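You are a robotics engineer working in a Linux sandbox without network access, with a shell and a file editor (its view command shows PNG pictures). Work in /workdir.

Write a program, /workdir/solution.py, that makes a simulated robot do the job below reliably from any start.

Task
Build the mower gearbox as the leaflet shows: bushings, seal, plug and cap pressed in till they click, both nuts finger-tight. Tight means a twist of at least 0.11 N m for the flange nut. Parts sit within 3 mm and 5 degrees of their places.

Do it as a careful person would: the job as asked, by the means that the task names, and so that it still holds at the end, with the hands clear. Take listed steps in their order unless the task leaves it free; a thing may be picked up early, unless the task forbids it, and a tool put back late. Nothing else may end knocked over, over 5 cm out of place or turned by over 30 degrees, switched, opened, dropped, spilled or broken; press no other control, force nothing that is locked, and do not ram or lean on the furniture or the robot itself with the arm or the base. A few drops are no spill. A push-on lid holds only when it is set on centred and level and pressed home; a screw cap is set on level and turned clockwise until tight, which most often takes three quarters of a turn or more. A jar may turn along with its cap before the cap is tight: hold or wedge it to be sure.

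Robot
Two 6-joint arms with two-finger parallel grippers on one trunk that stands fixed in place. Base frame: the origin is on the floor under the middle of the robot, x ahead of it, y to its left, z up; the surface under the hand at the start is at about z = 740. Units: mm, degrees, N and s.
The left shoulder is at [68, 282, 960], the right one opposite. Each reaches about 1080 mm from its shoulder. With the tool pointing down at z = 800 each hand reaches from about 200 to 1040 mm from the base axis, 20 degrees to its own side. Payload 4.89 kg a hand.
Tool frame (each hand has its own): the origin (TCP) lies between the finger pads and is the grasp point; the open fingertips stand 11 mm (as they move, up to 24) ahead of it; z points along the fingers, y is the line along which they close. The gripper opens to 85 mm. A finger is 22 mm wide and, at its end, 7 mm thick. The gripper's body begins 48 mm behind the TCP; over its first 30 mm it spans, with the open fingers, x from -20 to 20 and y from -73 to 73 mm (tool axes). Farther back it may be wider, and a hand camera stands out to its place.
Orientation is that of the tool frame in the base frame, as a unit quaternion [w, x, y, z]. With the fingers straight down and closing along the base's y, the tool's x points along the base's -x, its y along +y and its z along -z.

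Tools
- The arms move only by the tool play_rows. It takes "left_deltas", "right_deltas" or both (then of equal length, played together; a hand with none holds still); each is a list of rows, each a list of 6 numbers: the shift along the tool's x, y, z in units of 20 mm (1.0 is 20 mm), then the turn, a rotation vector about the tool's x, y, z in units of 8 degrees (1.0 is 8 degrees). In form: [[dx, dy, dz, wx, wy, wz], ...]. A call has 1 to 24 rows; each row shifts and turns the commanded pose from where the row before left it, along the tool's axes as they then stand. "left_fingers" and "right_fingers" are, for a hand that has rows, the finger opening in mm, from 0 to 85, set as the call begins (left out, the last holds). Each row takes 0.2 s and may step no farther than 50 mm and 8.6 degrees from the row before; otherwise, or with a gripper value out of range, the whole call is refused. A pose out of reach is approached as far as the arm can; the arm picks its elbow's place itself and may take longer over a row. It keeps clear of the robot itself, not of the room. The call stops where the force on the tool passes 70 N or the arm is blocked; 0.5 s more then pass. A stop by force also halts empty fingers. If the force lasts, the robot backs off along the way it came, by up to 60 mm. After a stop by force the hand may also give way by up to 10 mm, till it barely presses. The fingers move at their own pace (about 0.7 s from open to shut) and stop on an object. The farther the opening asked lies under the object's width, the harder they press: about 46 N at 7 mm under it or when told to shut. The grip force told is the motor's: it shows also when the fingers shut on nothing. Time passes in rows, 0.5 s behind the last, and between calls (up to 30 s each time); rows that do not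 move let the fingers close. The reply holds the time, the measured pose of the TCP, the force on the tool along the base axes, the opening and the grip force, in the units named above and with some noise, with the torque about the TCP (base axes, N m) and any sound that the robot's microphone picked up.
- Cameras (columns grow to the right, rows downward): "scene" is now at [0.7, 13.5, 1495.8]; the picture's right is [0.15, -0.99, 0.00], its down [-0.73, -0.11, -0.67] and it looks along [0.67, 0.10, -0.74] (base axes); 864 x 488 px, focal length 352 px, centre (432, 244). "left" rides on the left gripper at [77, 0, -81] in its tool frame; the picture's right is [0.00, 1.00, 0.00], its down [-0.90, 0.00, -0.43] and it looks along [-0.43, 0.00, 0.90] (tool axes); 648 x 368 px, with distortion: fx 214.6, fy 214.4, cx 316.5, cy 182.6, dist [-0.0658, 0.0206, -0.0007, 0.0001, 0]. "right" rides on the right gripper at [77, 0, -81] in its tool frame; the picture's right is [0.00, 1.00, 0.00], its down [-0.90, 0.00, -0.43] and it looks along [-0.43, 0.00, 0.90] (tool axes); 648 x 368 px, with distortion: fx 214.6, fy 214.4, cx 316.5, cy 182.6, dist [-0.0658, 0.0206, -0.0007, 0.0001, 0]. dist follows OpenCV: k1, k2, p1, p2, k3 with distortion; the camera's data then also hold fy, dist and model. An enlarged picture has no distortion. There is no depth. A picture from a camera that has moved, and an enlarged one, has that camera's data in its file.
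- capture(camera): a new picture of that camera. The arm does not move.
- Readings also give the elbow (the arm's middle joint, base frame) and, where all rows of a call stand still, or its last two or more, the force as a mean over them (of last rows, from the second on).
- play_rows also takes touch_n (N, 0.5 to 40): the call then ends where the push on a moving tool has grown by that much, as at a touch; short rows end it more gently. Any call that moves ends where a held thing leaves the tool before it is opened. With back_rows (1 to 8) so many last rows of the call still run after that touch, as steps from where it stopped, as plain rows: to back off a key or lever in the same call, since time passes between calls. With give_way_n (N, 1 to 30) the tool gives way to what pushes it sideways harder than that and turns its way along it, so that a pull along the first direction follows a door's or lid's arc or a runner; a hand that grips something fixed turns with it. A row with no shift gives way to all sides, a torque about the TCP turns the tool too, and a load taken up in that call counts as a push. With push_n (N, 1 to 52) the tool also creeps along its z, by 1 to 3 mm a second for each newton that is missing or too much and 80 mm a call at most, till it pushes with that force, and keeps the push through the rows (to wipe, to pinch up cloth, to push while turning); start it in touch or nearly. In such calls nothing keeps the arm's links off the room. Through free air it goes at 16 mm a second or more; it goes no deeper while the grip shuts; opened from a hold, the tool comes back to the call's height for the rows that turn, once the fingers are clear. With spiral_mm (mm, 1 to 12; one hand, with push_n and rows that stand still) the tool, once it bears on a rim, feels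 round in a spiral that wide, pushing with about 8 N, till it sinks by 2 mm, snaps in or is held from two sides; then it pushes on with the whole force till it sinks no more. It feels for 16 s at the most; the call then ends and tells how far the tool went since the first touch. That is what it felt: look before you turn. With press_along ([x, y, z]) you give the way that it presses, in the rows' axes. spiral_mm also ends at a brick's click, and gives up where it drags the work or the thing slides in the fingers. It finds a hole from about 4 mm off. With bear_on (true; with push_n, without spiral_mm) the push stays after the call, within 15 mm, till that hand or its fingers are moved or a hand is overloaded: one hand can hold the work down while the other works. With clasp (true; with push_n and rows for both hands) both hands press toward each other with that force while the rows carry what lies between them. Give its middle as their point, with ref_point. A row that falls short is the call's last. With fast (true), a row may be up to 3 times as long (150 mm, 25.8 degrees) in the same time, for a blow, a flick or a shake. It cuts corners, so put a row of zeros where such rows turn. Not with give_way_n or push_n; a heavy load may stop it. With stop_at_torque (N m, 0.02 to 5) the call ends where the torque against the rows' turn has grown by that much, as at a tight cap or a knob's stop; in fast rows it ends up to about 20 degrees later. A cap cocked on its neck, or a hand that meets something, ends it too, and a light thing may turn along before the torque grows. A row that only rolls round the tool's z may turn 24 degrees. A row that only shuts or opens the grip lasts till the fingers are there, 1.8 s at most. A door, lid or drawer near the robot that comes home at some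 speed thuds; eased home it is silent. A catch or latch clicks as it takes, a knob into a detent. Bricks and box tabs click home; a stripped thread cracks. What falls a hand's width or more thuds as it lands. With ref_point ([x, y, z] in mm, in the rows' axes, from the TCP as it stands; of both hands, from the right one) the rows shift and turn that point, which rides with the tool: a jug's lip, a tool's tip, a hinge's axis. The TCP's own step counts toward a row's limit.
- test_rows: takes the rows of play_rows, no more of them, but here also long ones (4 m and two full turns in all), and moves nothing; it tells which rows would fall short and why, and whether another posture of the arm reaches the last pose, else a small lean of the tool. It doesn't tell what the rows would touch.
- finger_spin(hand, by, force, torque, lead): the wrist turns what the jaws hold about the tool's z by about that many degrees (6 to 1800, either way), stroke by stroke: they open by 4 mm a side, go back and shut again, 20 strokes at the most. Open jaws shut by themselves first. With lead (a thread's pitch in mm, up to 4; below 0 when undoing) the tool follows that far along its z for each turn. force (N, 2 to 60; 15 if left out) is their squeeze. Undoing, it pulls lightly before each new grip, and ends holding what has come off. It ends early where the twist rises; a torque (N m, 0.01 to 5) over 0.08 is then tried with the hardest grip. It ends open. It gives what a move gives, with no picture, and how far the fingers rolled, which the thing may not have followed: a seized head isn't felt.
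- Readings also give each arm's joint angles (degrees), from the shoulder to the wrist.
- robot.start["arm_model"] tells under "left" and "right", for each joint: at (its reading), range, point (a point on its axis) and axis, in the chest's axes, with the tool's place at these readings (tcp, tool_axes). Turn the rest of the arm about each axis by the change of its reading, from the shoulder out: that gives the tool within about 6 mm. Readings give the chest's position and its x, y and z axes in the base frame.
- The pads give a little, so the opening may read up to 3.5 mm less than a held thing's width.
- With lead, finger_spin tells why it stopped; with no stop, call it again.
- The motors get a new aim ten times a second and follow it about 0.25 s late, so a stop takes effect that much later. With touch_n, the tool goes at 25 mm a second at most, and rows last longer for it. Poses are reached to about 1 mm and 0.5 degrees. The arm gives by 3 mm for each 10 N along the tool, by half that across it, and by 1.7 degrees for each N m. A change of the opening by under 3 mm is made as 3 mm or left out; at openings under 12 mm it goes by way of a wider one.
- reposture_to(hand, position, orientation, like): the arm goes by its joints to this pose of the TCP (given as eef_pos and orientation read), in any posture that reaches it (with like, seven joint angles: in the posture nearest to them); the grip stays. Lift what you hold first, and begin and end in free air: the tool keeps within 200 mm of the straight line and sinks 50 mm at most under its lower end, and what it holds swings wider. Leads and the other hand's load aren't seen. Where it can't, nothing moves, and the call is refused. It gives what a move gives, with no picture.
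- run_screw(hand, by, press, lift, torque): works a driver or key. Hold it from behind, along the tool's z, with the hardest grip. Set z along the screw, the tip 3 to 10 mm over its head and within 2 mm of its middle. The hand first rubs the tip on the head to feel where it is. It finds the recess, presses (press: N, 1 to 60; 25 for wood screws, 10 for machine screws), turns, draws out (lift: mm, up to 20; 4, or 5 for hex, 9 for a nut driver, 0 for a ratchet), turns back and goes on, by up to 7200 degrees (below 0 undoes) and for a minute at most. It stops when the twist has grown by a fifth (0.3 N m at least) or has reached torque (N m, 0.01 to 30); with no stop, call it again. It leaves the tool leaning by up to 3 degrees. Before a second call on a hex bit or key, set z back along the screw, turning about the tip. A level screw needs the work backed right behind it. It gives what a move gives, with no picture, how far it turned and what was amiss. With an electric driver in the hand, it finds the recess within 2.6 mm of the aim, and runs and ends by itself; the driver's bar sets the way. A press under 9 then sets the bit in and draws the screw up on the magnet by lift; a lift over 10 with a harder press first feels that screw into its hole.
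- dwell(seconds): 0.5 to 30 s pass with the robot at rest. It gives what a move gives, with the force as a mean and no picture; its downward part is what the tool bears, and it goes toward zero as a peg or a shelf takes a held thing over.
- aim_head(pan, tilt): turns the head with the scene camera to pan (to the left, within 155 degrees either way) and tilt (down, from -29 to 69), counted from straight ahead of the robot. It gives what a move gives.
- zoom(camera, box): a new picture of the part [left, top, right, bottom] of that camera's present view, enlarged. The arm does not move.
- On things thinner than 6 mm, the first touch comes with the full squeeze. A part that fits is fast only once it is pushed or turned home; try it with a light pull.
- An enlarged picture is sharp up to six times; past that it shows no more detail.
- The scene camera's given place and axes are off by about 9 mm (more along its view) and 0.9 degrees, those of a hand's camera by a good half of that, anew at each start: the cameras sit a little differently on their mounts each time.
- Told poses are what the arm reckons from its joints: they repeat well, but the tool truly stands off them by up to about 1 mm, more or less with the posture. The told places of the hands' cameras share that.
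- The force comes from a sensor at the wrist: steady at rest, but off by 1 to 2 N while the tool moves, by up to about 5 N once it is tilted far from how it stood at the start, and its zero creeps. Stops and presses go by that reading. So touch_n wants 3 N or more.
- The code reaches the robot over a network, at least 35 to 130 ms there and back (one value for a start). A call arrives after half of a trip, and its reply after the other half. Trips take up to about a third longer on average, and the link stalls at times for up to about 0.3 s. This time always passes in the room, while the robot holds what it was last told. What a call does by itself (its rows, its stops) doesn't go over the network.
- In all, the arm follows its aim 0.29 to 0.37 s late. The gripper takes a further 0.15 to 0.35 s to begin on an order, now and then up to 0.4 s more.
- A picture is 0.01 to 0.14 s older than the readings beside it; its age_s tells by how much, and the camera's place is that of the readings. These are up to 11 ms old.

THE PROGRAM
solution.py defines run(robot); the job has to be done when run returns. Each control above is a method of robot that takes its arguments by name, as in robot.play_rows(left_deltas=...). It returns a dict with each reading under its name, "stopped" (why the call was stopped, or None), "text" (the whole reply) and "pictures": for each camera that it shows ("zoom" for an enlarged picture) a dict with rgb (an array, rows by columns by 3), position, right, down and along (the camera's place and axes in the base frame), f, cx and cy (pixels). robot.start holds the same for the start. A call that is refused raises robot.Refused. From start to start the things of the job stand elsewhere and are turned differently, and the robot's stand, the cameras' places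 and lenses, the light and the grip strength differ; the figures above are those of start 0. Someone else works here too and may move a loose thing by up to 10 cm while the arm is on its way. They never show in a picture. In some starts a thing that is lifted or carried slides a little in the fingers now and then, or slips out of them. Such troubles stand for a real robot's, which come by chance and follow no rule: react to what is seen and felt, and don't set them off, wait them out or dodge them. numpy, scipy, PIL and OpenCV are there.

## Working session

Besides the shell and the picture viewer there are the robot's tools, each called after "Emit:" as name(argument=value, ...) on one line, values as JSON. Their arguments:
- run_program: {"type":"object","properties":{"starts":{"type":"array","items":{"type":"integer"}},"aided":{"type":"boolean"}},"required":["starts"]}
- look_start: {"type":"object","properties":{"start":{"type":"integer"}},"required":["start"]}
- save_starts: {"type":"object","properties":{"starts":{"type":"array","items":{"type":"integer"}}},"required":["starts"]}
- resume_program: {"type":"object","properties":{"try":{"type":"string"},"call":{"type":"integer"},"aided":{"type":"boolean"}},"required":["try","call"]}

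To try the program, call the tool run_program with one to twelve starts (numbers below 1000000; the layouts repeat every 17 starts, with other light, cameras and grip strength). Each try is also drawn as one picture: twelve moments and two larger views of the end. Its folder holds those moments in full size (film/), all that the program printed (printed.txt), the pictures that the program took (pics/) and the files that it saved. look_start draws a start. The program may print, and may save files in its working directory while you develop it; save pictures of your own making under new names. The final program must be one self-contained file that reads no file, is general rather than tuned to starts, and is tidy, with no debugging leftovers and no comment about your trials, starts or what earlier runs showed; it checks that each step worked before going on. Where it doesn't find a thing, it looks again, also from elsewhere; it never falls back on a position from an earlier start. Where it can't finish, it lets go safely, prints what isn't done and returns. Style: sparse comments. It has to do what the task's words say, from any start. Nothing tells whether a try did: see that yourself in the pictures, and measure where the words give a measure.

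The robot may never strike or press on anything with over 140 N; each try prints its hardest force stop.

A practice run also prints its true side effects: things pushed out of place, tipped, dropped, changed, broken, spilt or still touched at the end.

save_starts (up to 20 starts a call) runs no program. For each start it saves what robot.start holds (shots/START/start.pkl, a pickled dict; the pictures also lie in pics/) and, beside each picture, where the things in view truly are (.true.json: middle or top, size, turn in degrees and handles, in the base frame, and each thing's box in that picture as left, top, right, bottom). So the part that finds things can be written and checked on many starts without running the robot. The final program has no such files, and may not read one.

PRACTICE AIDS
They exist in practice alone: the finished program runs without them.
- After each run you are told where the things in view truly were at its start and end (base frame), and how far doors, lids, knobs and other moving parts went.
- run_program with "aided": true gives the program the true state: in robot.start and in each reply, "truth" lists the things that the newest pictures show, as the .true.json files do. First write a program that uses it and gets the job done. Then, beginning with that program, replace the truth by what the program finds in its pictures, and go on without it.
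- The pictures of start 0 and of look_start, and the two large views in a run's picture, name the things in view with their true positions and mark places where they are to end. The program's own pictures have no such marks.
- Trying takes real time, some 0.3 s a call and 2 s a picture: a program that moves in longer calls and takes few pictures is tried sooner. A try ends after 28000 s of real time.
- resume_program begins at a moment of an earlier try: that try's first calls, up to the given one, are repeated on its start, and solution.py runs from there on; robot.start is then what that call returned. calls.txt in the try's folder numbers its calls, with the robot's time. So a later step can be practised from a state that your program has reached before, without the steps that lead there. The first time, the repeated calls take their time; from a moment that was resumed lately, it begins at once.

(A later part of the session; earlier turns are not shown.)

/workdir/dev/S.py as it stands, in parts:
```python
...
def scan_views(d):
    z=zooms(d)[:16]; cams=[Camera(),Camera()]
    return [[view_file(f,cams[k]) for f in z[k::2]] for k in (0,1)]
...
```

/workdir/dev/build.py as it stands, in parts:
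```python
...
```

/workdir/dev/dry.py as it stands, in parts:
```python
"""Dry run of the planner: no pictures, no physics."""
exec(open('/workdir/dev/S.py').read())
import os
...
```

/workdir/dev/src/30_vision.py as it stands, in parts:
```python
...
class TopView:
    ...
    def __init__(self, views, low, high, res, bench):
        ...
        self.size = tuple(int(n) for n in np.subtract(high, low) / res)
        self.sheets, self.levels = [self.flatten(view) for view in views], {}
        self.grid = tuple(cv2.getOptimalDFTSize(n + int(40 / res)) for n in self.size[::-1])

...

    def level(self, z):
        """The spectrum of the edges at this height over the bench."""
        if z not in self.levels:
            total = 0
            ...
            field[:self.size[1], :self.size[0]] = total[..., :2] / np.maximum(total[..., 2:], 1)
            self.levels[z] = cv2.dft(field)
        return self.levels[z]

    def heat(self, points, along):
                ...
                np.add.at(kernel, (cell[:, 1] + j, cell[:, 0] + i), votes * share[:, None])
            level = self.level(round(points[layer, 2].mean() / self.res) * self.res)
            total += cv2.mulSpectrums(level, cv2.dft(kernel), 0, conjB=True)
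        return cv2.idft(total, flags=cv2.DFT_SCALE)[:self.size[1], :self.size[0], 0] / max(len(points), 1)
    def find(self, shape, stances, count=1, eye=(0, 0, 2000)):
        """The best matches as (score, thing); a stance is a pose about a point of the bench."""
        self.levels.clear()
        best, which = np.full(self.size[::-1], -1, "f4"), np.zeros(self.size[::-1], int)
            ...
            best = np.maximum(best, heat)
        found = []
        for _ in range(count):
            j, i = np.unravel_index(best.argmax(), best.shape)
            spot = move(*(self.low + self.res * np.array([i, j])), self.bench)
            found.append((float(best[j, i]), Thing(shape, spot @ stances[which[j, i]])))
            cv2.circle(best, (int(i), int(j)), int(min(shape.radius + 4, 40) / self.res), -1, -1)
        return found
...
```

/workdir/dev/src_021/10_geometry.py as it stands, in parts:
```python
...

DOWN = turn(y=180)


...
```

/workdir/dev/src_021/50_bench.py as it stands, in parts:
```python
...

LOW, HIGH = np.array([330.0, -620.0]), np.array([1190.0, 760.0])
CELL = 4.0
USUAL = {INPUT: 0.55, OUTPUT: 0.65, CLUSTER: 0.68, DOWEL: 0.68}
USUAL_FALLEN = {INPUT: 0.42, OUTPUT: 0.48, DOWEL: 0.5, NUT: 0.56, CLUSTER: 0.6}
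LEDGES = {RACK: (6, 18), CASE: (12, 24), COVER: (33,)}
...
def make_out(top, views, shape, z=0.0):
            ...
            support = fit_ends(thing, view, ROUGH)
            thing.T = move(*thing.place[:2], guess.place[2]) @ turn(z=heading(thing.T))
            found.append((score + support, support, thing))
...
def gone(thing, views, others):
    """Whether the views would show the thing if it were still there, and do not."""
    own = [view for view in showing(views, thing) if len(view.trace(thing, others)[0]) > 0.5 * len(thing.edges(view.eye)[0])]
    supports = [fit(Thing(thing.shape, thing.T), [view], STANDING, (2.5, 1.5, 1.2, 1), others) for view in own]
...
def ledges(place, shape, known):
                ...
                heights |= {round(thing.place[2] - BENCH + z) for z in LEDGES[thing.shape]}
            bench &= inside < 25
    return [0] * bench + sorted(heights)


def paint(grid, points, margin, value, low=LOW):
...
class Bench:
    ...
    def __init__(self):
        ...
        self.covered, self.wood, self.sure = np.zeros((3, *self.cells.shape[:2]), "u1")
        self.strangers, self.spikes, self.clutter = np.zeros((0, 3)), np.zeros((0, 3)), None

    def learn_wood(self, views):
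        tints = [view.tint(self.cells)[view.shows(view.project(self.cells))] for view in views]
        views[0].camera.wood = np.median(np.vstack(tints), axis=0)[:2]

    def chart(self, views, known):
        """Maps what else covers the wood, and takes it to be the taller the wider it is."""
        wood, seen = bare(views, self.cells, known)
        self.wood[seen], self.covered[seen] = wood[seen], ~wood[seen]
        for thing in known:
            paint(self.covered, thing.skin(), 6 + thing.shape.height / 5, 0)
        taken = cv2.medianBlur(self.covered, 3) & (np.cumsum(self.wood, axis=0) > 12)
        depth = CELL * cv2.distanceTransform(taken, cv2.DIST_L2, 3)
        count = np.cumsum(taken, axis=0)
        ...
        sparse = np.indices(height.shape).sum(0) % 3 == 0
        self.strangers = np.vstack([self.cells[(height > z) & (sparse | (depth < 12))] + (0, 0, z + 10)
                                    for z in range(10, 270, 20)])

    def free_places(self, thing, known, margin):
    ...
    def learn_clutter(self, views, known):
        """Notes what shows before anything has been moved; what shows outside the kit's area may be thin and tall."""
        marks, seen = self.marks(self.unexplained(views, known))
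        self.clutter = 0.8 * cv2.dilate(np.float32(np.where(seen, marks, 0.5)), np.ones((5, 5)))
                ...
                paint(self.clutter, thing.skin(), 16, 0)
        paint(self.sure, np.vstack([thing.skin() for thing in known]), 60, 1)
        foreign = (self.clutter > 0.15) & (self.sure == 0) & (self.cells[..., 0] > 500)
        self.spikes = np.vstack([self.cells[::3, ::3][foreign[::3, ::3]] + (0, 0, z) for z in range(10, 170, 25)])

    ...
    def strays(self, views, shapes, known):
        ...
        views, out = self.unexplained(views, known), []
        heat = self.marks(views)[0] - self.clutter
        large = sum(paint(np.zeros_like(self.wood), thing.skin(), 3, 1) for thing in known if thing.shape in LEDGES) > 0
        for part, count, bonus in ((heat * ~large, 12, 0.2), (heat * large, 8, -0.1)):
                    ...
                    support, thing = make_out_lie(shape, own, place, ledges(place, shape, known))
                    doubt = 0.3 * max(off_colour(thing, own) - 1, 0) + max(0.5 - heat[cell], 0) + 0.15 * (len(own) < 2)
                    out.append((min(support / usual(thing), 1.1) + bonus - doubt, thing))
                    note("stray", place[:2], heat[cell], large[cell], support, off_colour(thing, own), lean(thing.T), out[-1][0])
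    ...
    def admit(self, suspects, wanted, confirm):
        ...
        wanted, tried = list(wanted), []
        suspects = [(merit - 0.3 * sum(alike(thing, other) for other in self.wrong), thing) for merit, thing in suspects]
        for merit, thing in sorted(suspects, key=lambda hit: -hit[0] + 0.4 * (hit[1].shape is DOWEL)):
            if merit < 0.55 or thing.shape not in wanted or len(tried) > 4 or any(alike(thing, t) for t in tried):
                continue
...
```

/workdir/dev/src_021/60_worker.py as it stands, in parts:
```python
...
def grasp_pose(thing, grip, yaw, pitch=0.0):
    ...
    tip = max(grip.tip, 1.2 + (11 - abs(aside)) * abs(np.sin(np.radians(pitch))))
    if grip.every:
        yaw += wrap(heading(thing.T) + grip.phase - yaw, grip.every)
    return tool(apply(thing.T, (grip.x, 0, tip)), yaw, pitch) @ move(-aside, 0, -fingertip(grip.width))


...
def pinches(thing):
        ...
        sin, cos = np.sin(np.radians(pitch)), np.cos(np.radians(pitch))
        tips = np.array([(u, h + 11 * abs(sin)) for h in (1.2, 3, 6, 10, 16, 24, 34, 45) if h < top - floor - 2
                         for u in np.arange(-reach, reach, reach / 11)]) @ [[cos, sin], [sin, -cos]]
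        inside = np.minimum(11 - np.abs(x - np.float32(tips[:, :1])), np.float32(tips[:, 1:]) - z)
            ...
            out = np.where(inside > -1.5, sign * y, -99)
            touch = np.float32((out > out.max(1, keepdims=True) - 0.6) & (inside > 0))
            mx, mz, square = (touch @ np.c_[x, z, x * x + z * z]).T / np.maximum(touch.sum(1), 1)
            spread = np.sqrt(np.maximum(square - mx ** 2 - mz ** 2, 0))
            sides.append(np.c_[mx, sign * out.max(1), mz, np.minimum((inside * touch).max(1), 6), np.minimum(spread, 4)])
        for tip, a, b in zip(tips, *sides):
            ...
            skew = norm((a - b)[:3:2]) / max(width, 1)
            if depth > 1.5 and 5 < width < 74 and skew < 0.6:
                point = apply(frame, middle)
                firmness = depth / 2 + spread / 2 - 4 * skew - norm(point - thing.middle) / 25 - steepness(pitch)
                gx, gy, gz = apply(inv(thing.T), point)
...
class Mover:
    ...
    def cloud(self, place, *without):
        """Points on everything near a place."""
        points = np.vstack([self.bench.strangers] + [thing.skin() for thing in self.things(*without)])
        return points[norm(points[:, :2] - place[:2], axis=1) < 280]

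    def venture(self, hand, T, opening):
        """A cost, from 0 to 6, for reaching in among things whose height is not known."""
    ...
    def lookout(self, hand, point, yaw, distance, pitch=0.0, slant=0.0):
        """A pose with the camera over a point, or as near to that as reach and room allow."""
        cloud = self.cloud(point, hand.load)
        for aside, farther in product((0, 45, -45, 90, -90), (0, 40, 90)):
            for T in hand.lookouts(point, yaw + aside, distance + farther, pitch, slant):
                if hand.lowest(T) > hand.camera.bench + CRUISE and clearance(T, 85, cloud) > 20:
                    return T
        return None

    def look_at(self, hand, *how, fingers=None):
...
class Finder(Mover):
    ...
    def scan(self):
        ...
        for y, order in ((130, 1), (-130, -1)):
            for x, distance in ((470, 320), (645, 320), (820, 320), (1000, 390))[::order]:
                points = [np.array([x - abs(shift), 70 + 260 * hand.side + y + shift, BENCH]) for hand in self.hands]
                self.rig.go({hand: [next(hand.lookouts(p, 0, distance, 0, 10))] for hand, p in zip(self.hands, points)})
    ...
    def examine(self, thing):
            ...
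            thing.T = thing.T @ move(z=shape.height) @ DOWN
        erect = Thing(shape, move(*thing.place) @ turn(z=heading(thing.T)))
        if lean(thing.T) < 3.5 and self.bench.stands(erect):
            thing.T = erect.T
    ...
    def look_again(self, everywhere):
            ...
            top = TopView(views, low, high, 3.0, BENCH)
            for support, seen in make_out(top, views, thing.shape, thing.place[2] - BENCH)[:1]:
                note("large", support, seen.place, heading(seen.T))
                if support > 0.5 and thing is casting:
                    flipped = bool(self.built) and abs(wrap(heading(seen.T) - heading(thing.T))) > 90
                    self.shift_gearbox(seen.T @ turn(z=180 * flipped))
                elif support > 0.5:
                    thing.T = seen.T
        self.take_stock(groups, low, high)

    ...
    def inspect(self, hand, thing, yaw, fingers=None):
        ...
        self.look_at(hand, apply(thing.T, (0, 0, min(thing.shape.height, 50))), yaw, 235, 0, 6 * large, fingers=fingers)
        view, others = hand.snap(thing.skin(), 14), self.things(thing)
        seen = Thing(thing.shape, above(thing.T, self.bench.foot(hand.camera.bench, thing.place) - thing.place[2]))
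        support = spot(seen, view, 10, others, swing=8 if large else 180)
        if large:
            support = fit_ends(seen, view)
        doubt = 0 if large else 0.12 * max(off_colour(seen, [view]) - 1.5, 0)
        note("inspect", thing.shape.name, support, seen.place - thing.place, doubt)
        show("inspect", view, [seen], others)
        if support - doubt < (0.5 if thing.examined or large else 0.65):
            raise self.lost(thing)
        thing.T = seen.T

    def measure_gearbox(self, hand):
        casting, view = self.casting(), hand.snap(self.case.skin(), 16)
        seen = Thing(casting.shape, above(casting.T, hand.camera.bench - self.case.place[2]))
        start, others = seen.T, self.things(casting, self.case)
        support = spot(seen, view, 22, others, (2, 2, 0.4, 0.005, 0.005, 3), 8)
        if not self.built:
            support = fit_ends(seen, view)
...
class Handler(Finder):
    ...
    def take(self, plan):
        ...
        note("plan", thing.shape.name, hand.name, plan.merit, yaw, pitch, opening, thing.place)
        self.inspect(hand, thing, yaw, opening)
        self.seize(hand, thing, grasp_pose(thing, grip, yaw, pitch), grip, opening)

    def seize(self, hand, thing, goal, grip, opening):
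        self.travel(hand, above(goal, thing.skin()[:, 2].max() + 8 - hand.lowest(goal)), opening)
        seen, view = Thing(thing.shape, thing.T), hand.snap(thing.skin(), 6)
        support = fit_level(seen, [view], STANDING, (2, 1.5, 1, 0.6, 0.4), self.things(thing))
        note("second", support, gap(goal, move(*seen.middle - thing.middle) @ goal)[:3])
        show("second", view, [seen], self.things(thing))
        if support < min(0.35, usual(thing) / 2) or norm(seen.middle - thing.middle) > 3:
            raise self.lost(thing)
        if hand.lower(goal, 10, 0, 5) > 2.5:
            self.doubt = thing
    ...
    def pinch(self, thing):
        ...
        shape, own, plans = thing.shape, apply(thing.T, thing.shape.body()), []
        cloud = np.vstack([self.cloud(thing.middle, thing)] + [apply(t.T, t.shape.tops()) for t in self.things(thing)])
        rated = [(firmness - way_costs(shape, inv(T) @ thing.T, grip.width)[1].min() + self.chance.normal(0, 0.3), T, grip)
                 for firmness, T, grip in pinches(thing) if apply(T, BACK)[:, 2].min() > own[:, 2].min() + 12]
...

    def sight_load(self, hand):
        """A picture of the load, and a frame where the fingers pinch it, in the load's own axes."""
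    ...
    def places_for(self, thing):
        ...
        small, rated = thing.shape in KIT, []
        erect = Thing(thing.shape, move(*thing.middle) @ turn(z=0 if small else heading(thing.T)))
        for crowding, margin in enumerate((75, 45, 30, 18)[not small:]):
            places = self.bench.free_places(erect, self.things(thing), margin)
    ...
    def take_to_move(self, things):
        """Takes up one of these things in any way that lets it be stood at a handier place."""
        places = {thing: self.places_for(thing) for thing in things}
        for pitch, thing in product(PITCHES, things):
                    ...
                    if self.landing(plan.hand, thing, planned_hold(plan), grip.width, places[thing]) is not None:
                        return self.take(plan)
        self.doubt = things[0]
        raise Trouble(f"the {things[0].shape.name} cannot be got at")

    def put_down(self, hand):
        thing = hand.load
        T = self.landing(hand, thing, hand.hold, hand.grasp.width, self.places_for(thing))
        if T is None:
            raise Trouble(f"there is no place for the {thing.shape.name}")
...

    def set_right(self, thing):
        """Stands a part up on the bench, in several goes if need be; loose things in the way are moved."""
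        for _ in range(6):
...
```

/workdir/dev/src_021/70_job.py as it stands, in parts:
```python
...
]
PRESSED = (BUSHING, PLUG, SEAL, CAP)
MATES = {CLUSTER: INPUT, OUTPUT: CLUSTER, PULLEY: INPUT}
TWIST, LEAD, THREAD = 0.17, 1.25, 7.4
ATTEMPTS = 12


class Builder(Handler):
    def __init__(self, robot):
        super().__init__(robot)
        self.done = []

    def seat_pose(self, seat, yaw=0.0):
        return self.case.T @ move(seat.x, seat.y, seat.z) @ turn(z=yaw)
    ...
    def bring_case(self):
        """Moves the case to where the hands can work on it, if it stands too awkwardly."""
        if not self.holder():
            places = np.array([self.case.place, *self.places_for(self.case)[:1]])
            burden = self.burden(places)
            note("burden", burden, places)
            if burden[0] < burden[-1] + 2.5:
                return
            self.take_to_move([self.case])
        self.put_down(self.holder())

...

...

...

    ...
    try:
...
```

```bash
cd /workdir; cat > /tmp/e2.py <<'E'
exec(open('/workdir/dev/sub.py').read())
sub('10_geometry.py',
('''DOWN = turn(y=180)
''','''def level(T, z):
    """The pose set upright at this height."""
    return move(*T[:2, 3], z) @ turn(z=heading(T))


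DOWN = turn(y=180)
'''))
sub('30_vision.py',
('''    found = []
    for end, x, y in product((0, 180), (-20, -10, 0, 10, 20), (-14, -7, 0, 7, 14)):
        T = thing.T @ turn(z=end) @ move(z=24) @ turn(x, y) @ move(z=-24)
        seen = Thing(thing.shape, above(T, thing.place[2] - apply(T, thing.shape.skin)[:, 2].min()))
        found.append((spot(seen, view, 16, others, LEANING, 8), seen.T))
''','''    found, rests = [], [*product((-20, -10, 0, 10, 20), (-14, -7, 0, 7, 14), [0]), *product([0], [0], range(10, 60, 10))]
    for end, (x, y, z) in product((0, 180), rests):
        T = thing.T @ turn(z=end) @ move(z=24) @ turn(x, y) @ move(z=-24)
        seen = Thing(thing.shape, above(T, thing.place[2] + z - apply(T, thing.shape.skin)[:, 2].min()))
        found.append((spot(seen, view, 22, others, LEANING, 8), seen.T))
'''),
('''    def level(self, z):''','''    def spectrum(self, z):'''),
('''        if z not in self.levels:''','''        if z not in self.spectra:'''),
('''            self.levels[z] = cv2.dft(field)
        return self.levels[z]''','''            self.spectra[z] = cv2.dft(field)
        return self.spectra[z]'''),
('self.sheets, self.levels =','self.sheets, self.spectra ='),
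('self.levels.clear()','self.spectra.clear()'),
('''            level = self.level(round(points[layer, 2].mean() / self.res) * self.res)
            total += cv2.mulSpectrums(level, cv2.dft(kernel), 0, conjB=True)''',
'''            spectrum = self.spectrum(round(points[layer, 2].mean() / self.res) * self.res)
            total += cv2.mulSpectrums(spectrum, cv2.dft(kernel), 0, conjB=True)'''))
sub('50_bench.py',
('np.array([330.0, -620.0])','np.array([202.0, -620.0])'),
('NUT: 0.56, CLUSTER: 0.6}','NUT: 0.56, CLUSTER: 0.55}'),
('thing.T = move(*thing.place[:2], guess.place[2]) @ turn(z=heading(thing.T))','thing.T = level(thing.T, guess.place[2])'),
('''    own = [view for view in showing(views, thing) if len(view.trace(thing, others)[0]) > 0.5 * len(thing.edges(view.eye)[0])]''',
 '''    own = [view for view in showing(views, thing) if view.sees(thing, others, 0.5)]'''),
('''            bench &= inside < 25
''','''            bench &= inside < 25
        elif thing.shape in (CLUSTER, OUTPUT) and not thing.fallen and norm(thing.place[:2] - place[:2]) < 26 + shape.size / 2:
            heights.add(round(thing.place[2] - BENCH + KIT[thing.shape][2]))
'''),
('''        self.strangers, self.spikes, self.clutter = np.zeros((0, 3)), np.zeros((0, 3)), None
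''','''        self.strangers, self.spikes, self.clutter, self.back = np.zeros((0, 3)), np.zeros((0, 3)), None, None
'''),
('''        """Maps what else covers the wood, and takes it to be the taller the wider it is."""
''','''        """Maps what else covers the wood, and takes it to be the taller the wider it is.

        The wall looks like the bench, so it is taken to stand a little behind the kit.
        """
        if self.clutter is None:
            self.back = max(thing.skin()[:, 0].max() for thing in known) + (150 if len(known) > 3 else 210)
'''),
('''        self.strangers = np.vstack([self.cells[(height > z) & (sparse | (depth < 12))] + (0, 0, z + 10)
                                    for z in range(10, 270, 20)])
''','''        layers = [self.cells[(height > z) & (sparse | (depth < 12))] + (0, 0, z + 10) for z in range(10, 270, 20)]
        wall = np.mgrid[self.back:self.back + 50:40, LOW[1]:HIGH[1]:20, BENCH:BENCH + 420:20].reshape(3, -1).T
        self.strangers = np.vstack([*layers, wall])
'''),
('''        paint(self.sure, np.vstack([thing.skin() for thing in known]), 60, 1)
''','''        paint(self.sure, np.vstack([thing.skin() for thing in known]), 60, 1)
        self.sure[self.cells[..., 0] < 330] = 0
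'''),
('''        heat = self.marks(views)[0] - self.clutter
''','''        heat = (self.marks(views)[0] - self.clutter) * (self.cells[..., 0] < self.back - 20)
'''),
('''                    doubt = 0.3 * max(off_colour(thing, own) - 1, 0) + max(0.5 - heat[cell], 0) + 0.15 * (len(own) < 2)
''','''                    doubt = 0.3 * max(off_colour(thing, own) - 1, 0) + max(0.5 - heat[cell], 0) + 0.15 * (len(own) < 2)
'''))
sub('60_worker.py',
('''    if grip.every:
        yaw += wrap(heading(thing.T) + grip.phase - yaw, grip.every)
    return tool(apply(thing.T, (grip.x, 0, tip)), yaw, pitch) @ move(-aside, 0, -fingertip(grip.width))
''','''    yaw -= heading(thing.T)
    if grip.every:
        yaw += wrap(grip.phase - yaw, grip.every)
    return thing.T @ tool((grip.x, 0, tip), yaw, pitch) @ move(-aside, 0, -fingertip(grip.width))
'''),
('''        tips = np.array([(u, h + 11 * abs(sin)) for h in (1.2, 3, 6, 10, 16, 24, 34, 45) if h < top - floor - 2
''','''        tips = np.array([(u, h + 11 * abs(sin)) for h in (1.2, 3, 4.8, 7, 10, 16, 24, 34, 45) if h < top - floor - 2
'''),
('''            touch = np.float32((out > out.max(1, keepdims=True) - 0.6) & (inside > 0))
''','''            behind = out.max(1, keepdims=True) - out
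            touch = np.float32((behind < 0.6) & (inside > 0))
'''),
('np.minimum((inside * touch).max(1), 6)','np.minimum((inside - 8 * behind).max(1), 6)'),
('if depth > 1.5 and 5 < width','if depth > 2 and 5 < width'),
('firmness = depth / 2 + spread / 2','firmness = 0.8 * depth + spread / 2'),
('''        cloud = self.cloud(point, hand.load)
        for aside, farther in product((0, 45, -45, 90, -90), (0, 40, 90)):
            for T in hand.lookouts(point, yaw + aside, distance + farther, pitch, slant):
                if hand.lowest(T) > hand.camera.bench + CRUISE and clearance(T, 85, cloud) > 20:
                    return T
''','''        cloud = self.cloud(point, hand.load)
        for aside, farther in product((0, 45, -45, 90, -90), (0, 40, 90)):
            for T in hand.lookouts(point, yaw + aside, distance + farther, pitch, slant):
                high = hand.lowest(T) > hand.camera.bench + CRUISE
                if high and clearance(T, 85, cloud) > 20 and not self.venture(hand, T, 85):
                    return T
'''),
('for x, distance in ((470, 320), (645, 320), (820, 320), (1000, 390))[::order]:',
 'for x, distance in ((320, 320), (480, 320), (645, 320), (820, 320), (1000, 390))[::order]:'),
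('''points = [np.array([x - abs(shift), 70''','''points = [np.array([max(x - abs(shift), 300), 70'''),
('''        erect = Thing(shape, move(*thing.place) @ turn(z=heading(thing.T)))
''','''        erect = Thing(shape, level(thing.T, thing.place[2]))
'''),
('''                if support > 0.5 and thing is casting:
                    flipped = bool(self.built) and abs(wrap(heading(seen.T) - heading(thing.T))) > 90
                    self.shift_gearbox(seen.T @ turn(z=180 * flipped))
                elif support > 0.5:
                    thing.T = seen.T
''','''                if support > 0.5 and thing is casting:
                    flipped = bool(self.built) and abs(wrap(heading(seen.T) - heading(thing.T))) > 90
                    self.shift_gearbox(seen.T @ turn(z=180 * flipped))
                elif support > 0.35 and thing is not casting:
                    thing.T = seen.T
'''),
('''            for support, seen in make_out(top, views, thing.shape, thing.place[2] - BENCH)[:1]:''',
 '''            z = thing.place[2] - BENCH if thing in self.built.values() else self.scout(thing.place).camera.bench - BENCH
            for support, seen in make_out(top, views, thing.shape, z)[:1]:'''),
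('''        view, others = hand.snap(thing.skin(), 14), self.things(thing)
        seen = Thing(thing.shape, above(thing.T, self.bench.foot(hand.camera.bench, thing.place) - thing.place[2]))
        support = spot(seen, view, 10, others, swing=8 if large else 180)
        if large:
            support = fit_ends(seen, view)
        doubt = 0 if large else 0.12 * max(off_colour(seen, [view]) - 1.5, 0)
        note("inspect", thing.shape.name, support, seen.place - thing.place, doubt)
        show("inspect", view, [seen], others)
        if support - doubt < (0.5 if thing.examined or large else 0.65):
''','''        view, others = hand.snap(thing.skin(), 14), self.things(thing)
        seen = Thing(thing.shape, level(thing.T, self.bench.foot(hand.camera.bench, thing.place)))
        if large:
            spot_casting(seen, view, 10, others)
            support = fit_ends(seen, view)
            better, T = spot_leaning(seen, view, others) if support < 0.85 else (0, None)
            if better > support + 0.07:
                support, seen.T = better, T
        else:
            support = spot(seen, view, 10, others)
            support -= 0.12 * max(off_colour(seen, [view]) - 1.5, 0)
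        note("inspect", thing.shape.name, support, seen.place - thing.place, lean(seen.T))
        show("inspect", view, [seen], others)
        if support < (0.5 if thing.examined or large else 0.65):
'''),
('''        support = spot(seen, view, 22, others, (2, 2, 0.4, 0.005, 0.005, 3), 8)
''','''        support = spot_casting(seen, view, 22, others)
'''),
('''        self.travel(hand, above(goal, thing.skin()[:, 2].max() + 8 - hand.lowest(goal)), opening)
        seen, view = Thing(thing.shape, thing.T), hand.snap(thing.skin(), 6)
        support = fit_level(seen, [view], STANDING, (2, 1.5, 1, 0.6, 0.4), self.things(thing))
        note("second", support, gap(goal, move(*seen.middle - thing.middle) @ goal)[:3])
        show("second", view, [seen], self.things(thing))
        if support < min(0.35, usual(thing) / 2) or norm(seen.middle - thing.middle) > 3:
            raise self.lost(thing)
''','''        up, others = np.array([0, 0, 1]) if thing.shape in KIT else thing.T[:3, 2], self.things(thing)
        self.travel(hand, move(*up * (thing.skin()[:, 2].max() + 8 - hand.lowest(goal))) @ goal, opening)
        seen, view = Thing(thing.shape, thing.T), hand.snap(thing.skin(), 6)
        support = fit_level(seen, [view], STANDING, (2, 1.5, 1, 0.6, 0.4), others)
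        note("second", support, gap(goal, move(*seen.middle - thing.middle) @ goal)[:3], view.sees(thing, others, 0.3))
        show("second", view, [seen], others)
        if view.sees(thing, others, 0.3) and (support < min(0.35, usual(thing) / 2) or norm(seen.middle - thing.middle) > 3):
            raise self.lost(thing)
'''),
('''        self.inspect(hand, thing, yaw, opening)
        self.seize(hand, thing, grasp_pose(thing, grip, yaw, pitch), grip, opening)
''','''        self.inspect(hand, thing, yaw, opening)
        askew = lean(thing.T) > 0.5
        self.seize(hand, thing, grasp_pose(thing, grip, yaw, pitch), grip, opening)
        hand.misses = 2 * askew
'''),
('''        cloud = np.vstack([self.cloud(thing.middle, thing)] + [apply(t.T, t.shape.tops()) for t in self.things(thing)])
        rated =''','''        cloud = self.surroundings(thing)
        rated ='''),
('''    def venture(self, hand, T, opening):''','''    def surroundings(self, thing):
        """Points on everything near a thing, also on the flat faces that it may lie on."""
        return np.vstack([self.cloud(thing.middle, thing)] + [apply(t.T, t.shape.tops()) for t in self.things(thing)])

    def venture(self, hand, T, opening):'''),
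('''    def sight_load(self, hand):''','''    def rake(self, thing):
        """Drags a part out of a corner with the shut fingertips on its top, if there is room for that."""
        hand, body, cloud = self.hand_for(thing.middle), apply(thing.T, thing.shape.body()), self.surroundings(thing)
        top = body[body[:, 2] > body[:, 2].max() - 1].mean(0)
        walls = cloud[(cloud[:, 2] > body[:, 2].min() + 2) & (cloud[:, 2] < top[2] + 8)] - thing.middle

        def room(shift):
            return norm((walls - shift)[:, :2], axis=1).min(initial=99)

        shifts = [turn(z=a)[:3, 0] * length for a in range(0, 360, 15) for length in (12, 20, 28)]
        shifts = [shift for shift in shifts if room(shift) > room(0) + 4 and room(shift / 2) > room(0)]
        for shift, yaw in product(sorted(shifts, key=room)[:-16:-1], sorted(range(-165, 181, 15), key=abs)):
            start = tool(top + 4 * shift / norm(shift) + (0, 0, fingertip(0)), yaw)
            if all(hand.reaches(T) and hand.room(T, 0, cloud) > 1.5 for T in (start, move(*shift) @ start)):
                note("rake", thing.shape.name, shift, yaw)
                self.travel(hand, above(start, 15), 0)
                hand.lower(start, 4)
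                self.rig.play({hand: hand.rows([(move(*shift) @ hand.aim, 3)])}, push_n=5)
                hand.aim = hand.pose
                hand.go((above(hand.aim, 20), 10))
                thing.T = move(*0.6 * shift) @ thing.T
                if not self.examine(thing):
                    raise self.lost(thing)
                return True
        return False

    def sight_load(self, hand):'''),
('''        erect = Thing(thing.shape, move(*thing.middle) @ turn(z=0 if small else heading(thing.T)))
''','''        erect = Thing(thing.shape, move(*thing.middle) if small else level(thing.T, BENCH))
'''),
('''        """Takes up one of these things in any way that lets it be stood at a handier place."""
''','''        """Takes up one of these things in any way that lets it be stood at a handier place; tells whether it did."""
'''),
('''                        return self.take(plan)
        self.doubt = things[0]
        raise Trouble(f"the {things[0].shape.name} cannot be got at")
''','''                        self.take(plan)
                        return True
        return any(thing.shape in KIT and self.pinch(thing) for thing in things)

    def beyond_grasp(self, thing):
        self.doubt = thing
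        return Trouble(f"the {thing.shape.name} cannot be got at")
'''))
between('60_worker.py','''
    def set_right(self, thing):''',None,'')
sub('70_job.py',
('''PRESSED = (BUSHING, PLUG, SEAL, CAP)
''','''PRESSED = (BUSHING, PLUG, SEAL, CAP)
SLID_IN = (INPUT, IDLER, CLUSTER, OUTPUT, DOWEL)
'''),
('''        self.done = []

''','''        self.done, self.undone = [], 0

    def open_seats(self):
        return [seat for seat in LEAFLET if seat not in self.done]

'''),
('''        """Moves the case to where the hands can work on it, if it stands too awkwardly."""
        if not self.holder():
            places = np.array([self.case.place, *self.places_for(self.case)[:1]])
            burden = self.burden(places)
            note("burden", burden, places)
            if burden[0] < burden[-1] + 2.5:
                return
            self.take_to_move([self.case])
        self.put_down(self.holder())

''','''        """Moves the case to where the hands can work on it, if it stands too awkwardly or not level."""
        if not self.holder():
            hand = self.hand_for(self.case.place)
            self.inspect(hand, self.case, heading(self.case.T) + wrap(-heading(self.case.T), 180))
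            places = np.array([self.case.place, *self.places_for(self.case)[:1]])
            burden = self.burden(places)
            note("burden", burden, places)
            if burden[0] < burden[-1] + 2.5 and lean(self.case.T) < 0.5:
                return
            if not self.take_to_move([self.case]):
                raise self.beyond_grasp(self.case)
        self.put_down(self.holder())

    def take_out(self):
        """Undoes the last step if its part was only slid in; tells whether it did."""
        seat = self.done[-1]
        if seat.shape not in SLID_IN or self.undone > 8:
            return False
        self.check(seat)
        thing, grip = self.built[seat], GRIPS[seat.shape]._replace(tip=GRIPS[seat.shape].tip + 2)
        for plan in self.grasps(thing, 0, grip)[:1]:
            self.done.pop()
            self.undone += 1
            self.seize(plan.hand, thing, grasp_pose(thing, grip, plan.yaw), grip, plan.opening)
            del self.built[seat]
            return True
        return False

    def clear_round(self, thing):
        """Takes up something that may keep the fingers from a part; tells whether it did."""
        near = [other for other in self.things(thing) if other.shape in KIT
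                and norm(other.skin() - thing.middle, axis=1).min() < thing.shape.size + 35]
        loose = [other for other in near if other in self.bench.loose and self.bench.stands(other)]
        fitted = [other for other in near if other not in self.bench.loose and other.shape in SLID_IN]
        return self.take_to_move(loose) or bool(fitted) and self.take_out()

    def set_right(self, thing):
        """Stands a part up on the bench, in several goes if need be."""
        for _ in range(8):
            if self.bench.stands(thing):
                return
            if self.pinch(thing) or self.clear_round(thing):
                self.put_down(self.holder())
            elif not self.rake(thing):
                break
        if not self.bench.stands(thing):
            self.lost(thing)
            raise Trouble(f"the {thing.shape.name} cannot be stood up")

'''),
('''        for thing in things:
            if thing.shape in KIT:
                self.set_right(thing)
        things.sort(''','''        for thing in [thing for thing in self.bench.loose if thing.shape in KIT]:
            if thing in things or overlap(thing, self.case):
                self.set_right(thing)
        if seat != self.open_seats()[0]:
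            raise Trouble("earlier steps have been undone")
        things.sort('''),
('''        return self.take_to_move(things)

''','''        if not self.take_to_move(things):
            raise self.beyond_grasp(things[0])

'''),
('''                if self.seatings(plan.hand, seat, planned_hold(plan)):
                    return self.take(plan)
''','''                if self.seatings(plan.hand, seat, planned_hold(plan)):
                    self.take(plan)
                    return
'''),
('''    def install(self, seat):
''','''    def install(self):
        """Does the next step of the leaflet."""
        seat = self.open_seats()[0]
'''),
('''            seat = next((seat for seat in LEAFLET if seat not in self.done), LEAFLET[-1])
''','''            seat = (self.open_seats() or LEAFLET)[0]
'''),
('''                thing.T = move(*thing.middle[:2], hand.camera.bench) @ turn(z=heading(thing.T))
''','''                thing.T = level(thing.T, hand.camera.bench)
'''),
('''    def persist(self, step, *arguments):''','''    def persist(self, step):'''),
('''                return step(*arguments)
            except Trouble as trouble:''','''                return step()
            except SETBACKS as trouble:'''),
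('''ATTEMPTS = 12
''','''ATTEMPTS = 12
SETBACKS = (Trouble, ValueError, IndexError, ArithmeticError, StopIteration, cv2.error)
'''),
('''        for seat in LEAFLET:
            builder.persist(builder.install, seat)
        print("The gearbox is built.")
    except Trouble as trouble:
        print(f"Stopped: {trouble}. Not done:", ", ".join(seat.shape.name for seat in LEAFLET if seat not in builder.done))
    try:
        builder.persist(builder.withdraw)
    except Trouble as trouble:''','''        while builder.open_seats():
            builder.persist(builder.install)
        print("The gearbox is built.")
    except SETBACKS as trouble:
        print(f"Stopped: {trouble}. Not done:", ", ".join(seat.shape.name for seat in builder.open_seats()))
    try:
        builder.persist(builder.withdraw)
    except SETBACKS as trouble:'''),
('note("TROUBLE", trouble)','note("TROUBLE", trouble, "" if isinstance(trouble, Trouble) else "CRASH " + traceback.format_exc())'))
sub('/workdir/dev/tail_run.py',
('''        for k, seat in enumerate(LEAFLET):
            if k < first: continue
            save(job, k); note''','''        while job.open_seats():
            k = len(job.done)
            save(job, f'{k}u{job.undone}' if job.undone else k); note'''),
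('job.persist(job.install, seat)','job.persist(job.install)'),
("except Trouble as t: print('Stopped'","except SETBACKS as t: print('Stopped'"))
sub('/workdir/dev/tail_drop.py',('job.persist(step, things[rng.integers(len(things))])','th = things[rng.integers(len(things))]; job.persist(lambda: step(th))'))
E
cp -r dev/src dev/src_tmp; python3 /tmp/e2.py && python3 dev/build.py devhooks tail_run
```

```text
2234 lines
```

```bash
cd /workdir; cat > /tmp/e3.py <<'E'
exec(open('/workdir/dev/sub.py').read())
sub('50_bench.py',
('''CELL = 4.0
''','''CELL, FRONT = 4.0, 330.0
'''),
('''        self.strangers, self.spikes, self.clutter, self.back = np.zeros((0, 3)), np.zeros((0, 3)), None, None
''','''        self.strangers, self.spikes, self.wall = np.zeros((3, 0, 3))
        self.clutter, self.back = None, HIGH[0]
'''),
('''        tints = [view.tint(self.cells)[view.shows(view.project(self.cells))] for view in views]
''','''        cells = self.cells[self.cells[:, 0, 0] >= FRONT]
        tints = [view.tint(cells)[view.shows(view.project(cells))] for view in views]
'''),
('''        """Maps what else covers the wood, and takes it to be the taller the wider it is.

        The wall looks like the bench, so it is taken to stand a little behind the kit.
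        """
        if self.clutter is None:
            self.back = max(thing.skin()[:, 0].max() for thing in known) + (150 if len(known) > 3 else 210)
''','''        """Maps what else covers the wood, and takes it to be the taller the wider it is."""
'''),
('''        layers = [self.cells[(height > z) & (sparse | (depth < 12))] + (0, 0, z + 10) for z in range(10, 270, 20)]
        wall = np.mgrid[self.back:self.back + 50:40, LOW[1]:HIGH[1]:20, BENCH:BENCH + 420:20].reshape(3, -1).T
        self.strangers = np.vstack([*layers, wall])
''','''        self.strangers = np.vstack([self.cells[(height > z) & (sparse | (depth < 12))] + (0, 0, z + 10)
                                    for z in range(10, 270, 20)])
'''),
('''        """Notes what shows before anything has been moved; what shows outside the kit's area may be thin and tall."""
''','''        """Notes what shows before anything has been moved.

        What shows outside the kit's area may be thin and tall. A wall is taken to stand a little behind that area.
        """
'''),
('''        paint(self.sure, np.vstack([thing.skin() for thing in known]), 60, 1)
        self.sure[self.cells[..., 0] < 330] = 0
''','''        kit = np.vstack([thing.skin() for thing in known])
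        paint(self.sure, kit, 60, 1)[self.cells[..., 0] < FRONT] = 0
        self.back = kit[:, 0].max() + 150
        self.wall = np.mgrid[self.back:self.back + 50:40, LOW[1]:HIGH[1]:20, BENCH:BENCH + 420:20].reshape(3, -1).T
'''),
('''        suspects = [(merit - 0.3 * sum(alike(thing, other) for other in self.wrong), thing) for merit, thing in suspects]
''','''        suspects = [(merit - 0.3 * sum(alike(thing, other) for other in self.wrong), thing)
                    for merit, thing in suspects if thing.middle[0] < self.back]
'''))
sub('60_worker.py',
('np.vstack([self.bench.strangers] + [thing.skin() for thing in self.things(*without)])','np.vstack([self.bench.strangers, self.bench.wall] + [thing.skin() for thing in self.things(*without)])'),
('''            z = thing.place[2] - BENCH if thing in self.built.values() else self.scout(thing.place).camera.bench - BENCH
            for support, seen in make_out(top, views, thing.shape, z)[:1]:''',
'''            z = (thing.place[2] - BENCH) * (thing in self.built.values())
            for support, seen in make_out(top, views, thing.shape, z)[:1]:'''))
sub('/workdir/dev/S.py',("z=zooms(d)[:16]","z=zooms(d)[:16 if int(d.split('/')[-1][:3])<22 else 20]"))
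E
python3 /tmp/e3.py && python3 dev/build.py devhooks tail_run; cat > /tmp/r1.py <<'E'
# offline: planner on old states with the wall; rake and undo dry runs
exec(open('/workdir/dev/S.py').read())
import sys
class R:
    def __init__(s,n): s.start=pickle.load(open(f'/workdir/shots/{n%17}/start.pkl','rb'))
def old(s,k):
    o=load_state(f'/workdir/runs/021_start{s}/state_{k}.pkl'); job=Builder(R(s)); B=job.bench
    job.case,job.built,job.done=o.case,o.built,o.done
    B.loose,B.rack,B.strangers,B.spikes=o.bench.loose,o.bench.rack,o.bench.strangers,o.bench.spikes
    for n in ('covered','wood','sure'): getattr(B,n)[32:]=getattr(o.bench,n)
    B.back=max(t.skin()[:,0].max() for t in job.things())+150
    B.wall=np.mgrid[B.back:B.back+50:40,LOW[1]:HIGH[1]:20,BENCH:BENCH+420:20].reshape(3,-1).T
    for h,g in zip(job.hands,o.hands): h.camera=g.camera
    return job
if __name__=='__main__':
  for s in range(51,63)[int(sys.argv[1])::2]:
    job=old(s,0); out=[]; wall=job.bench.wall
    for t in job.bench.loose:
        res=[]
        for w in (wall[:0],wall):
            job.bench.wall=w
            p=next((p for pitch in PITCHES for p in job.grasps(t,pitch,GRIPS[t.shape])),None)
            if p is None: res.append(None); continue
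            large=t.shape not in KIT
            T=job.lookout(p.hand,apply(t.T,(0,0,min(t.shape.height,50))),p.yaw,235,0,6*large)
            sp=job.bench.spikes; job.bench.spikes=sp[:0]; T0=job.lookout(p.hand,apply(t.T,(0,0,min(t.shape.height,50))),p.yaw,235,0,6*large); job.bench.spikes=sp
            res.append((p.hand.name,round(p.yaw),p.pitch,None if T is None else T[:3,3].round().tolist(),T is not None and T0 is not None and np.allclose(T,T0)))
        if res[0]!=res[1] or res[1] is None or not res[1][-1]: out.append((t.shape.name,res))
    print(s,out,flush=True)
E
python3 /tmp/r1.py 0 & python3 /tmp/r1.py 1; wait
```

```text
2236 lines
51 []
52 []
54 [('push cap', [('left', 30, 0, [693.0, 557.0, 902.0], False), ('left', 30, 0, [693.0, 557.0, 902.0], False)])]
53 []
56 []
55 [('push cap', [('right', 15, 0, [896.0, -170.0, 916.0], False), ('right', 15, 0, [896.0, -170.0, 916.0], False)])]
58 [('push cap', [('left', 0, 0, [881.0, 214.0, 917.0], False), ('left', 0, 0, [881.0, 214.0, 917.0], False)])]
57 [('bushing', [('left', 30, 0, [555.0, 512.0, 919.0], False), ('left', 30, 0, [555.0, 512.0, 919.0], False)]), ('dowel pin', [('left', 15, 0, [658.0, 501.0, 917.0], False), ('left', 15, 0, [658.0, 501.0, 917.0], False)])]
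60 []
59 []
61 []
62 [('bushing', [('left', 15, 0, [623.0, 448.0, 917.0], False), ('left', 15, 0, [623.0, 448.0, 917.0], False)])]
```

```bash
cd /workdir; cat > dev/tail_nasty.py <<'E'

NASTY = {}
def let_fall(job, hand, poses, drift=0):
    """dev: opens the fingers with the load at the first of these poses that has room"""
    cloud = job.cloud(job.case.place) if hand.load.shape in KIT else np.zeros((0, 3))
    for P in poses:
        T = P @ inv(hand.hold)
        if hand.reaches(T) and hand.reaches(above(T, 90), -12) and clearance(T, min(hand.opening + 14, 85), cloud) > 3 and norm(apply(P, hand.load.shape.skin[::5])[:, None] - cloud[::3], axis=2).min(initial=99) > 2.5:
            break
    else: return
    most, globals()['MOST'] = MOST, 0
    try: job.travel(hand, T)
    finally: globals()['MOST'] = most
    w = hand.opening; load, hand.load = hand.load, None
    hand.grip(min(w + 14, 85)); hand.go(above(hand.aim, 70)); hand.grip(max(hand.grasp.width - 10, 0)); hand.load = load
    load.T = hand.pose @ hand.hold
    LOG.write(f"DROP nasty {load.shape.name} at {load.middle} in case {gap(job.case.T, P)[:3]}\n")
    raise Trouble('injected slip')
def onto_things(job, hand, rng):
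    under = [t for t in job.things(hand.load) if t.shape in (NUT, PLUG, SEAL, PULLEY, CAP, BUSHING) or t.shape is RACK and hand.load.shape is COVER]
    tall = np.vstack([job.bench.strangers, job.bench.wall] + [t.skin() for t in job.things(hand.load)]); tall = tall[tall[:, 2] > BENCH + 26]
    for _ in range(200):
        t = under[rng.integers(len(under))]; T = move(*t.place[:2], BENCH + 32) @ turn(z=heading(hand.load.T) + rng.uniform(-20, 20)) @ move(rng.choice([-1, 1]) * rng.uniform(30, 70) * (1.6 if t.shape is RACK else 1), rng.choice([-1, 1]) * rng.uniform(20, 36))
        if norm(tall[:, :2] - T[:2, 3], axis=1).min() > 125: yield T
_insert = Builder.insert
def insert(job, hand, seat):
    k = LEAFLET.index(seat); rng = INJ['rng']; mine = SCRIPT.get(layout(job.rig.robot), ())
    if k in mine and k not in NASTY:
        NASTY[k] = 1; C = job.case.T; s = lambda: rng.choice([-1, 1]); yaw = lambda: turn(z=heading(hand.load.T) - heading(C) + rng.uniform(-60, 60))
        job.travel(hand, job.hover(hand, above(job.seat_pose(seat, heading(hand.load.T) - heading(C)) @ inv(hand.hold), CRUISE - seat.z))); job.measure_gearbox(hand); C = job.case.T
        if seat.shape is BUSHING: poses = (C @ move(s() * 51.5, s() * 20.5, 24) @ yaw() for _ in range(60))
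        elif seat.shape is DOWEL: poses = (C @ move(rng.uniform(-58, -25), s() * rng.uniform(20, 27), 42) @ yaw() @ turn(y=rng.uniform(-15, 15)) for _ in range(100))
        elif seat.shape is COVER: poses = onto_things(job, hand, rng)
        else: poses = (C @ move(rng.uniform(-55, 55), rng.uniform(-24, 24), rng.uniform(75, 115)) @ yaw() @ turn(y=rng.uniform(-12, 12)) for _ in range(100))
        let_fall(job, hand, poses)
    _insert(job, hand, seat)
Builder.insert = insert
_put_down = Handler.put_down
def put_down(job, hand):
    if hand.load.shape is CASE and 'case' not in NASTY and 'case' in SCRIPT.get(layout(job.rig.robot), ()):
        NASTY['case'] = 1; let_fall(job, hand, onto_things(job, hand, INJ['rng']))
    _put_down(job, hand)
Handler.put_down = put_down
SCRIPT = {}
E
python3 - <<'E'
print([(s,s%17) for s in range(63,80)])
E
python3 dev/build.py devhooks tail_run tail_inject tail_nasty "CHANCE=0.06; SCRIPT={12:(0,9,13),13:(1,7,12),14:('case',2,10),15:(7,9,15),16:(0,8,14),0:(7,8,9),1:(2,5,9),2:('case',7,13),3:(1,6,11),4:(8,9,14),5:(4,7,12),8:('case',0,9)}"
```

```text
[(63, 12), (64, 13), (65, 14), (66, 15), (67, 16), (68, 0), (69, 1), (70, 2), (71, 3), (72, 4), (73, 5), (74, 6), (75, 7), (76, 8), (77, 9), (78, 10), (79, 11)]
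2322 lines
```

```bash
cd /workdir; python3 dev/build.py devhooks tail_run tail_inject tail_nasty "LAST=1; CHANCE=0.0; SCRIPT={12:(0,),14:('case',),8:('case',0)}"
```

```text
2322 lines
```

Emit:
run_program(starts=[63,65,76], aided=true)

```text
start 63: the program ran to its end; ended at 301 s after 138 calls; force stops 0; side effects: none; picture: runs/022_start63/film.png
truly, at the start (base frame, mm): gear case middle [694.0, 74.0, 775.0], turned 82.0 degrees; input shaft middle [683.0, 342.0, 786.0], turned -167.0 degrees; idler shaft middle [925.0, 265.0, 773.0], turned -90.0 degrees; cluster gear middle [820.0, 62.0, 756.0], turned 44.0 degrees; output gear middle [962.0, 114.0, 784.0], turned 130.0 degrees; dowel pin middle [713.0, 219.0, 750.0], turned -162.0 degrees; dowel pin middle [980.0, 393.0, 750.0], turned 166.0 degrees; gear cover middle [922.0, -216.0, 762.0], turned 134.0 degrees; drive pulley middle [830.0, 423.0, 747.0], turned -13.0 degrees; bronze bushing middle [998.0, 228.0, 746.0], turned 62.0 degrees; bronze bushing middle [602.0, 48.0, 746.0], turned -163.0 degrees; bronze bushing middle [912.0, 42.0, 746.0], turned 143.0 degrees; flange nut middle [759.0, -153.0, 746.0], turned 38.0 degrees; flange nut middle [857.0, -14.0, 746.0], turned -97.0 degrees; oil seal middle [582.0, -225.0, 744.0], turned 46.0 degrees; vent plug middle [700.0, -371.0, 749.0], turned -48.0 degrees
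truly, at the end (base frame, mm): gear case middle [694.0, 74.0, 775.0], turned 82.0 degrees; input shaft middle [683.0, 342.0, 786.0], turned -167.0 degrees; idler shaft middle [925.0, 265.0, 773.0], turned -90.0 degrees; cluster gear middle [820.0, 62.0, 756.0], turned 44.0 degrees; output gear middle [962.0, 114.0, 784.0], turned 130.0 degrees; dowel pin middle [713.0, 219.0, 750.0], turned -162.0 degrees; dowel pin middle [980.0, 393.0, 750.0], turned 166.0 degrees; gear cover middle [922.0, -216.0, 762.0], turned 134.0 degrees; drive pulley middle [830.0, 423.0, 747.0], turned -13.0 degrees; bronze bushing middle [998.0, 228.0, 746.0], turned 62.0 degrees; bronze bushing middle [687.0, 29.0, 750.0], turned -98.0 degrees; bronze bushing middle [912.0, 42.0, 746.0], turned 143.0 degrees; flange nut middle [759.0, -153.0, 746.0], turned 38.0 degrees; flange nut middle [857.0, -14.0, 746.0], turned -97.0 degrees; oil seal middle [582.0, -225.0, 744.0], turned 46.0 degrees; vent plug middle [700.0, -371.0, 749.0], turned -48.0 degrees

start 65: the program ran to its end; ended at 261 s after 120 calls; force stops 0; side effects: none; picture: runs/022_start65/film.png
truly, at the start (base frame, mm): gear case middle [825.0, 48.0, 775.0], turned -107.0 degrees; input shaft middle [644.0, 161.0, 786.0], turned -38.0 degrees; idler shaft middle [875.0, 265.0, 773.0], turned -90.0 degrees; cluster gear middle [755.0, -346.0, 756.0], turned 8.0 degrees; output gear middle [595.0, 85.0, 784.0], turned -79.0 degrees; dowel pin middle [749.0, 237.0, 750.0], turned 146.0 degrees; dowel pin middle [715.0, 268.0, 750.0], turned -55.0 degrees; gear cover middle [825.0, -202.0, 762.0], turned -69.0 degrees; drive pulley middle [771.0, 314.0, 747.0], turned 105.0 degrees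; bronze bushing middle [555.0, 241.0, 746.0], turned -82.0 degrees; bronze bushing middle [639.0, 218.0, 746.0], turned 89.0 degrees; bronze bushing middle [652.0, 275.0, 746.0], turned 99.0 degrees; flange nut middle [675.0, -212.0, 746.0], turned 113.0 degrees; flange nut middle [631.0, -32.0, 746.0], turned -79.0 degrees; oil seal middle [937.0, -230.0, 744.0], turned 149.0 degrees; vent plug middle [937.0, -114.0, 749.0], turned -120.0 degrees
truly, at the end (base frame, mm): gear case middle [730.0, -8.0, 775.0], turned -118.0 degrees; input shaft middle [644.0, 161.0, 786.0], turned -38.0 degrees; idler shaft middle [875.0, 265.0, 773.0], turned -90.0 degrees; cluster gear middle [755.0, -346.0, 756.0], turned 8.0 degrees; output gear middle [595.0, 85.0, 784.0], turned -79.0 degrees; dowel pin middle [749.0, 237.0, 750.0], turned 146.0 degrees; dowel pin middle [715.0, 268.0, 750.0], turned -55.0 degrees; gear cover middle [825.0, -202.0, 762.0], turned -69.0 degrees; drive pulley middle [771.0, 314.0, 747.0], turned 105.0 degrees; bronze bushing middle [558.0, 237.0, 746.0], turned -86.0 degrees; bronze bushing middle [751.0, 32.0, 750.0], turned -164.0 degrees; bronze bushing middle [652.0, 275.0, 746.0], turned 99.0 degrees; flange nut middle [675.0, -212.0, 746.0], turned 113.0 degrees; flange nut middle [631.0, -32.0, 746.0], turned -79.0 degrees; push cap middle [714.0, 145.0, 746.0], turned 2.0 degrees; leaflet middle [1071.0, 24.0, 873.0], turned -91.0 degrees

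start 76: the program ran to its end; ended at 920 s after 408 calls; force stops 0; side effects: none; picture: runs/022_start76/film.png
truly, at the start (base frame, mm): gear case middle [865.0, 212.0, 775.0], turned -3.0 degrees; input shaft middle [990.0, 301.0, 786.0], turned 70.0 degrees; idler shaft middle [925.0, 365.0, 773.0], turned -90.0 degrees; cluster gear middle [784.0, 112.0, 756.0], turned -63.0 degrees; output gear middle [671.0, 326.0, 784.0], turned -137.0 degrees; dowel pin middle [828.0, 275.0, 750.0], turned -83.0 degrees; dowel pin middle [775.0, 341.0, 750.0], turned -102.0 degrees; gear cover middle [917.0, -4.0, 762.0], turned -96.0 degrees; drive pulley middle [758.0, 447.0, 747.0], turned -140.0 degrees; bronze bushing middle [807.0, 30.0, 746.0], turned -25.0 degrees; bronze bushing middle [586.0, 437.0, 746.0], turned -74.0 degrees; bronze bushing middle [993.0, 216.0, 746.0], turned 43.0 degrees; flange nut middle [662.0, 256.0, 746.0], turned -133.0 degrees; flange nut middle [674.0, -106.0, 746.0], turned 90.0 degrees; oil seal middle [628.0, 22.0, 744.0], turned 7.0 degrees; vent plug middle [857.0, 140.0, 749.0], turned -32.0 degrees
truly, at the end (base frame, mm): gear case middle [849.0, 213.0, 775.0], turned -4.0 degrees; input shaft middle [990.0, 301.0, 786.0], turned 70.0 degrees; idler shaft middle [925.0, 365.0, 773.0], turned -90.0 degrees; cluster gear middle [784.0, 112.0, 756.0], turned -63.0 degrees; output gear middle [671.0, 326.0, 784.0], turned -137.0 degrees; dowel pin middle [828.0, 275.0, 750.0], turned -83.0 degrees; dowel pin middle [775.0, 341.0, 750.0], turned -102.0 degrees; gear cover middle [917.0, -4.0, 762.0], turned -96.0 degrees; drive pulley middle [758.0, 447.0, 747.0], turned -140.0 degrees;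 bronze bushing middle [806.0, 218.0, 758.0], turned -11.0 degrees; bronze bushing middle [742.0, -9.0, 746.0], turned -75.0 degrees; bronze bushing middle [840.0, 215.0, 758.0], turned 18.0 degrees; flange nut middle [662.0, 256.0, 746.0], turned -133.0 degrees; flange nut middle [674.0, -106.0, 746.0], turned 90.0 degrees; oil seal middle [628.0, 22.0, 744.0], turned 7.0 degrees; vent plug middle [857.0, 140.0, 749.0], turned -32.0 degrees
Stopped 0 the bushing did not click
troubles: ['injected slip', 'the bushing is not where it was', 'the bushing did not click', 'the bushing is not where it was', 'the bushing did not click', 'the bushing is not where it was', 'the bushing did not click', 'the bushing is not where it was', 'the bushing did not click', 'the bushing did not click']
```

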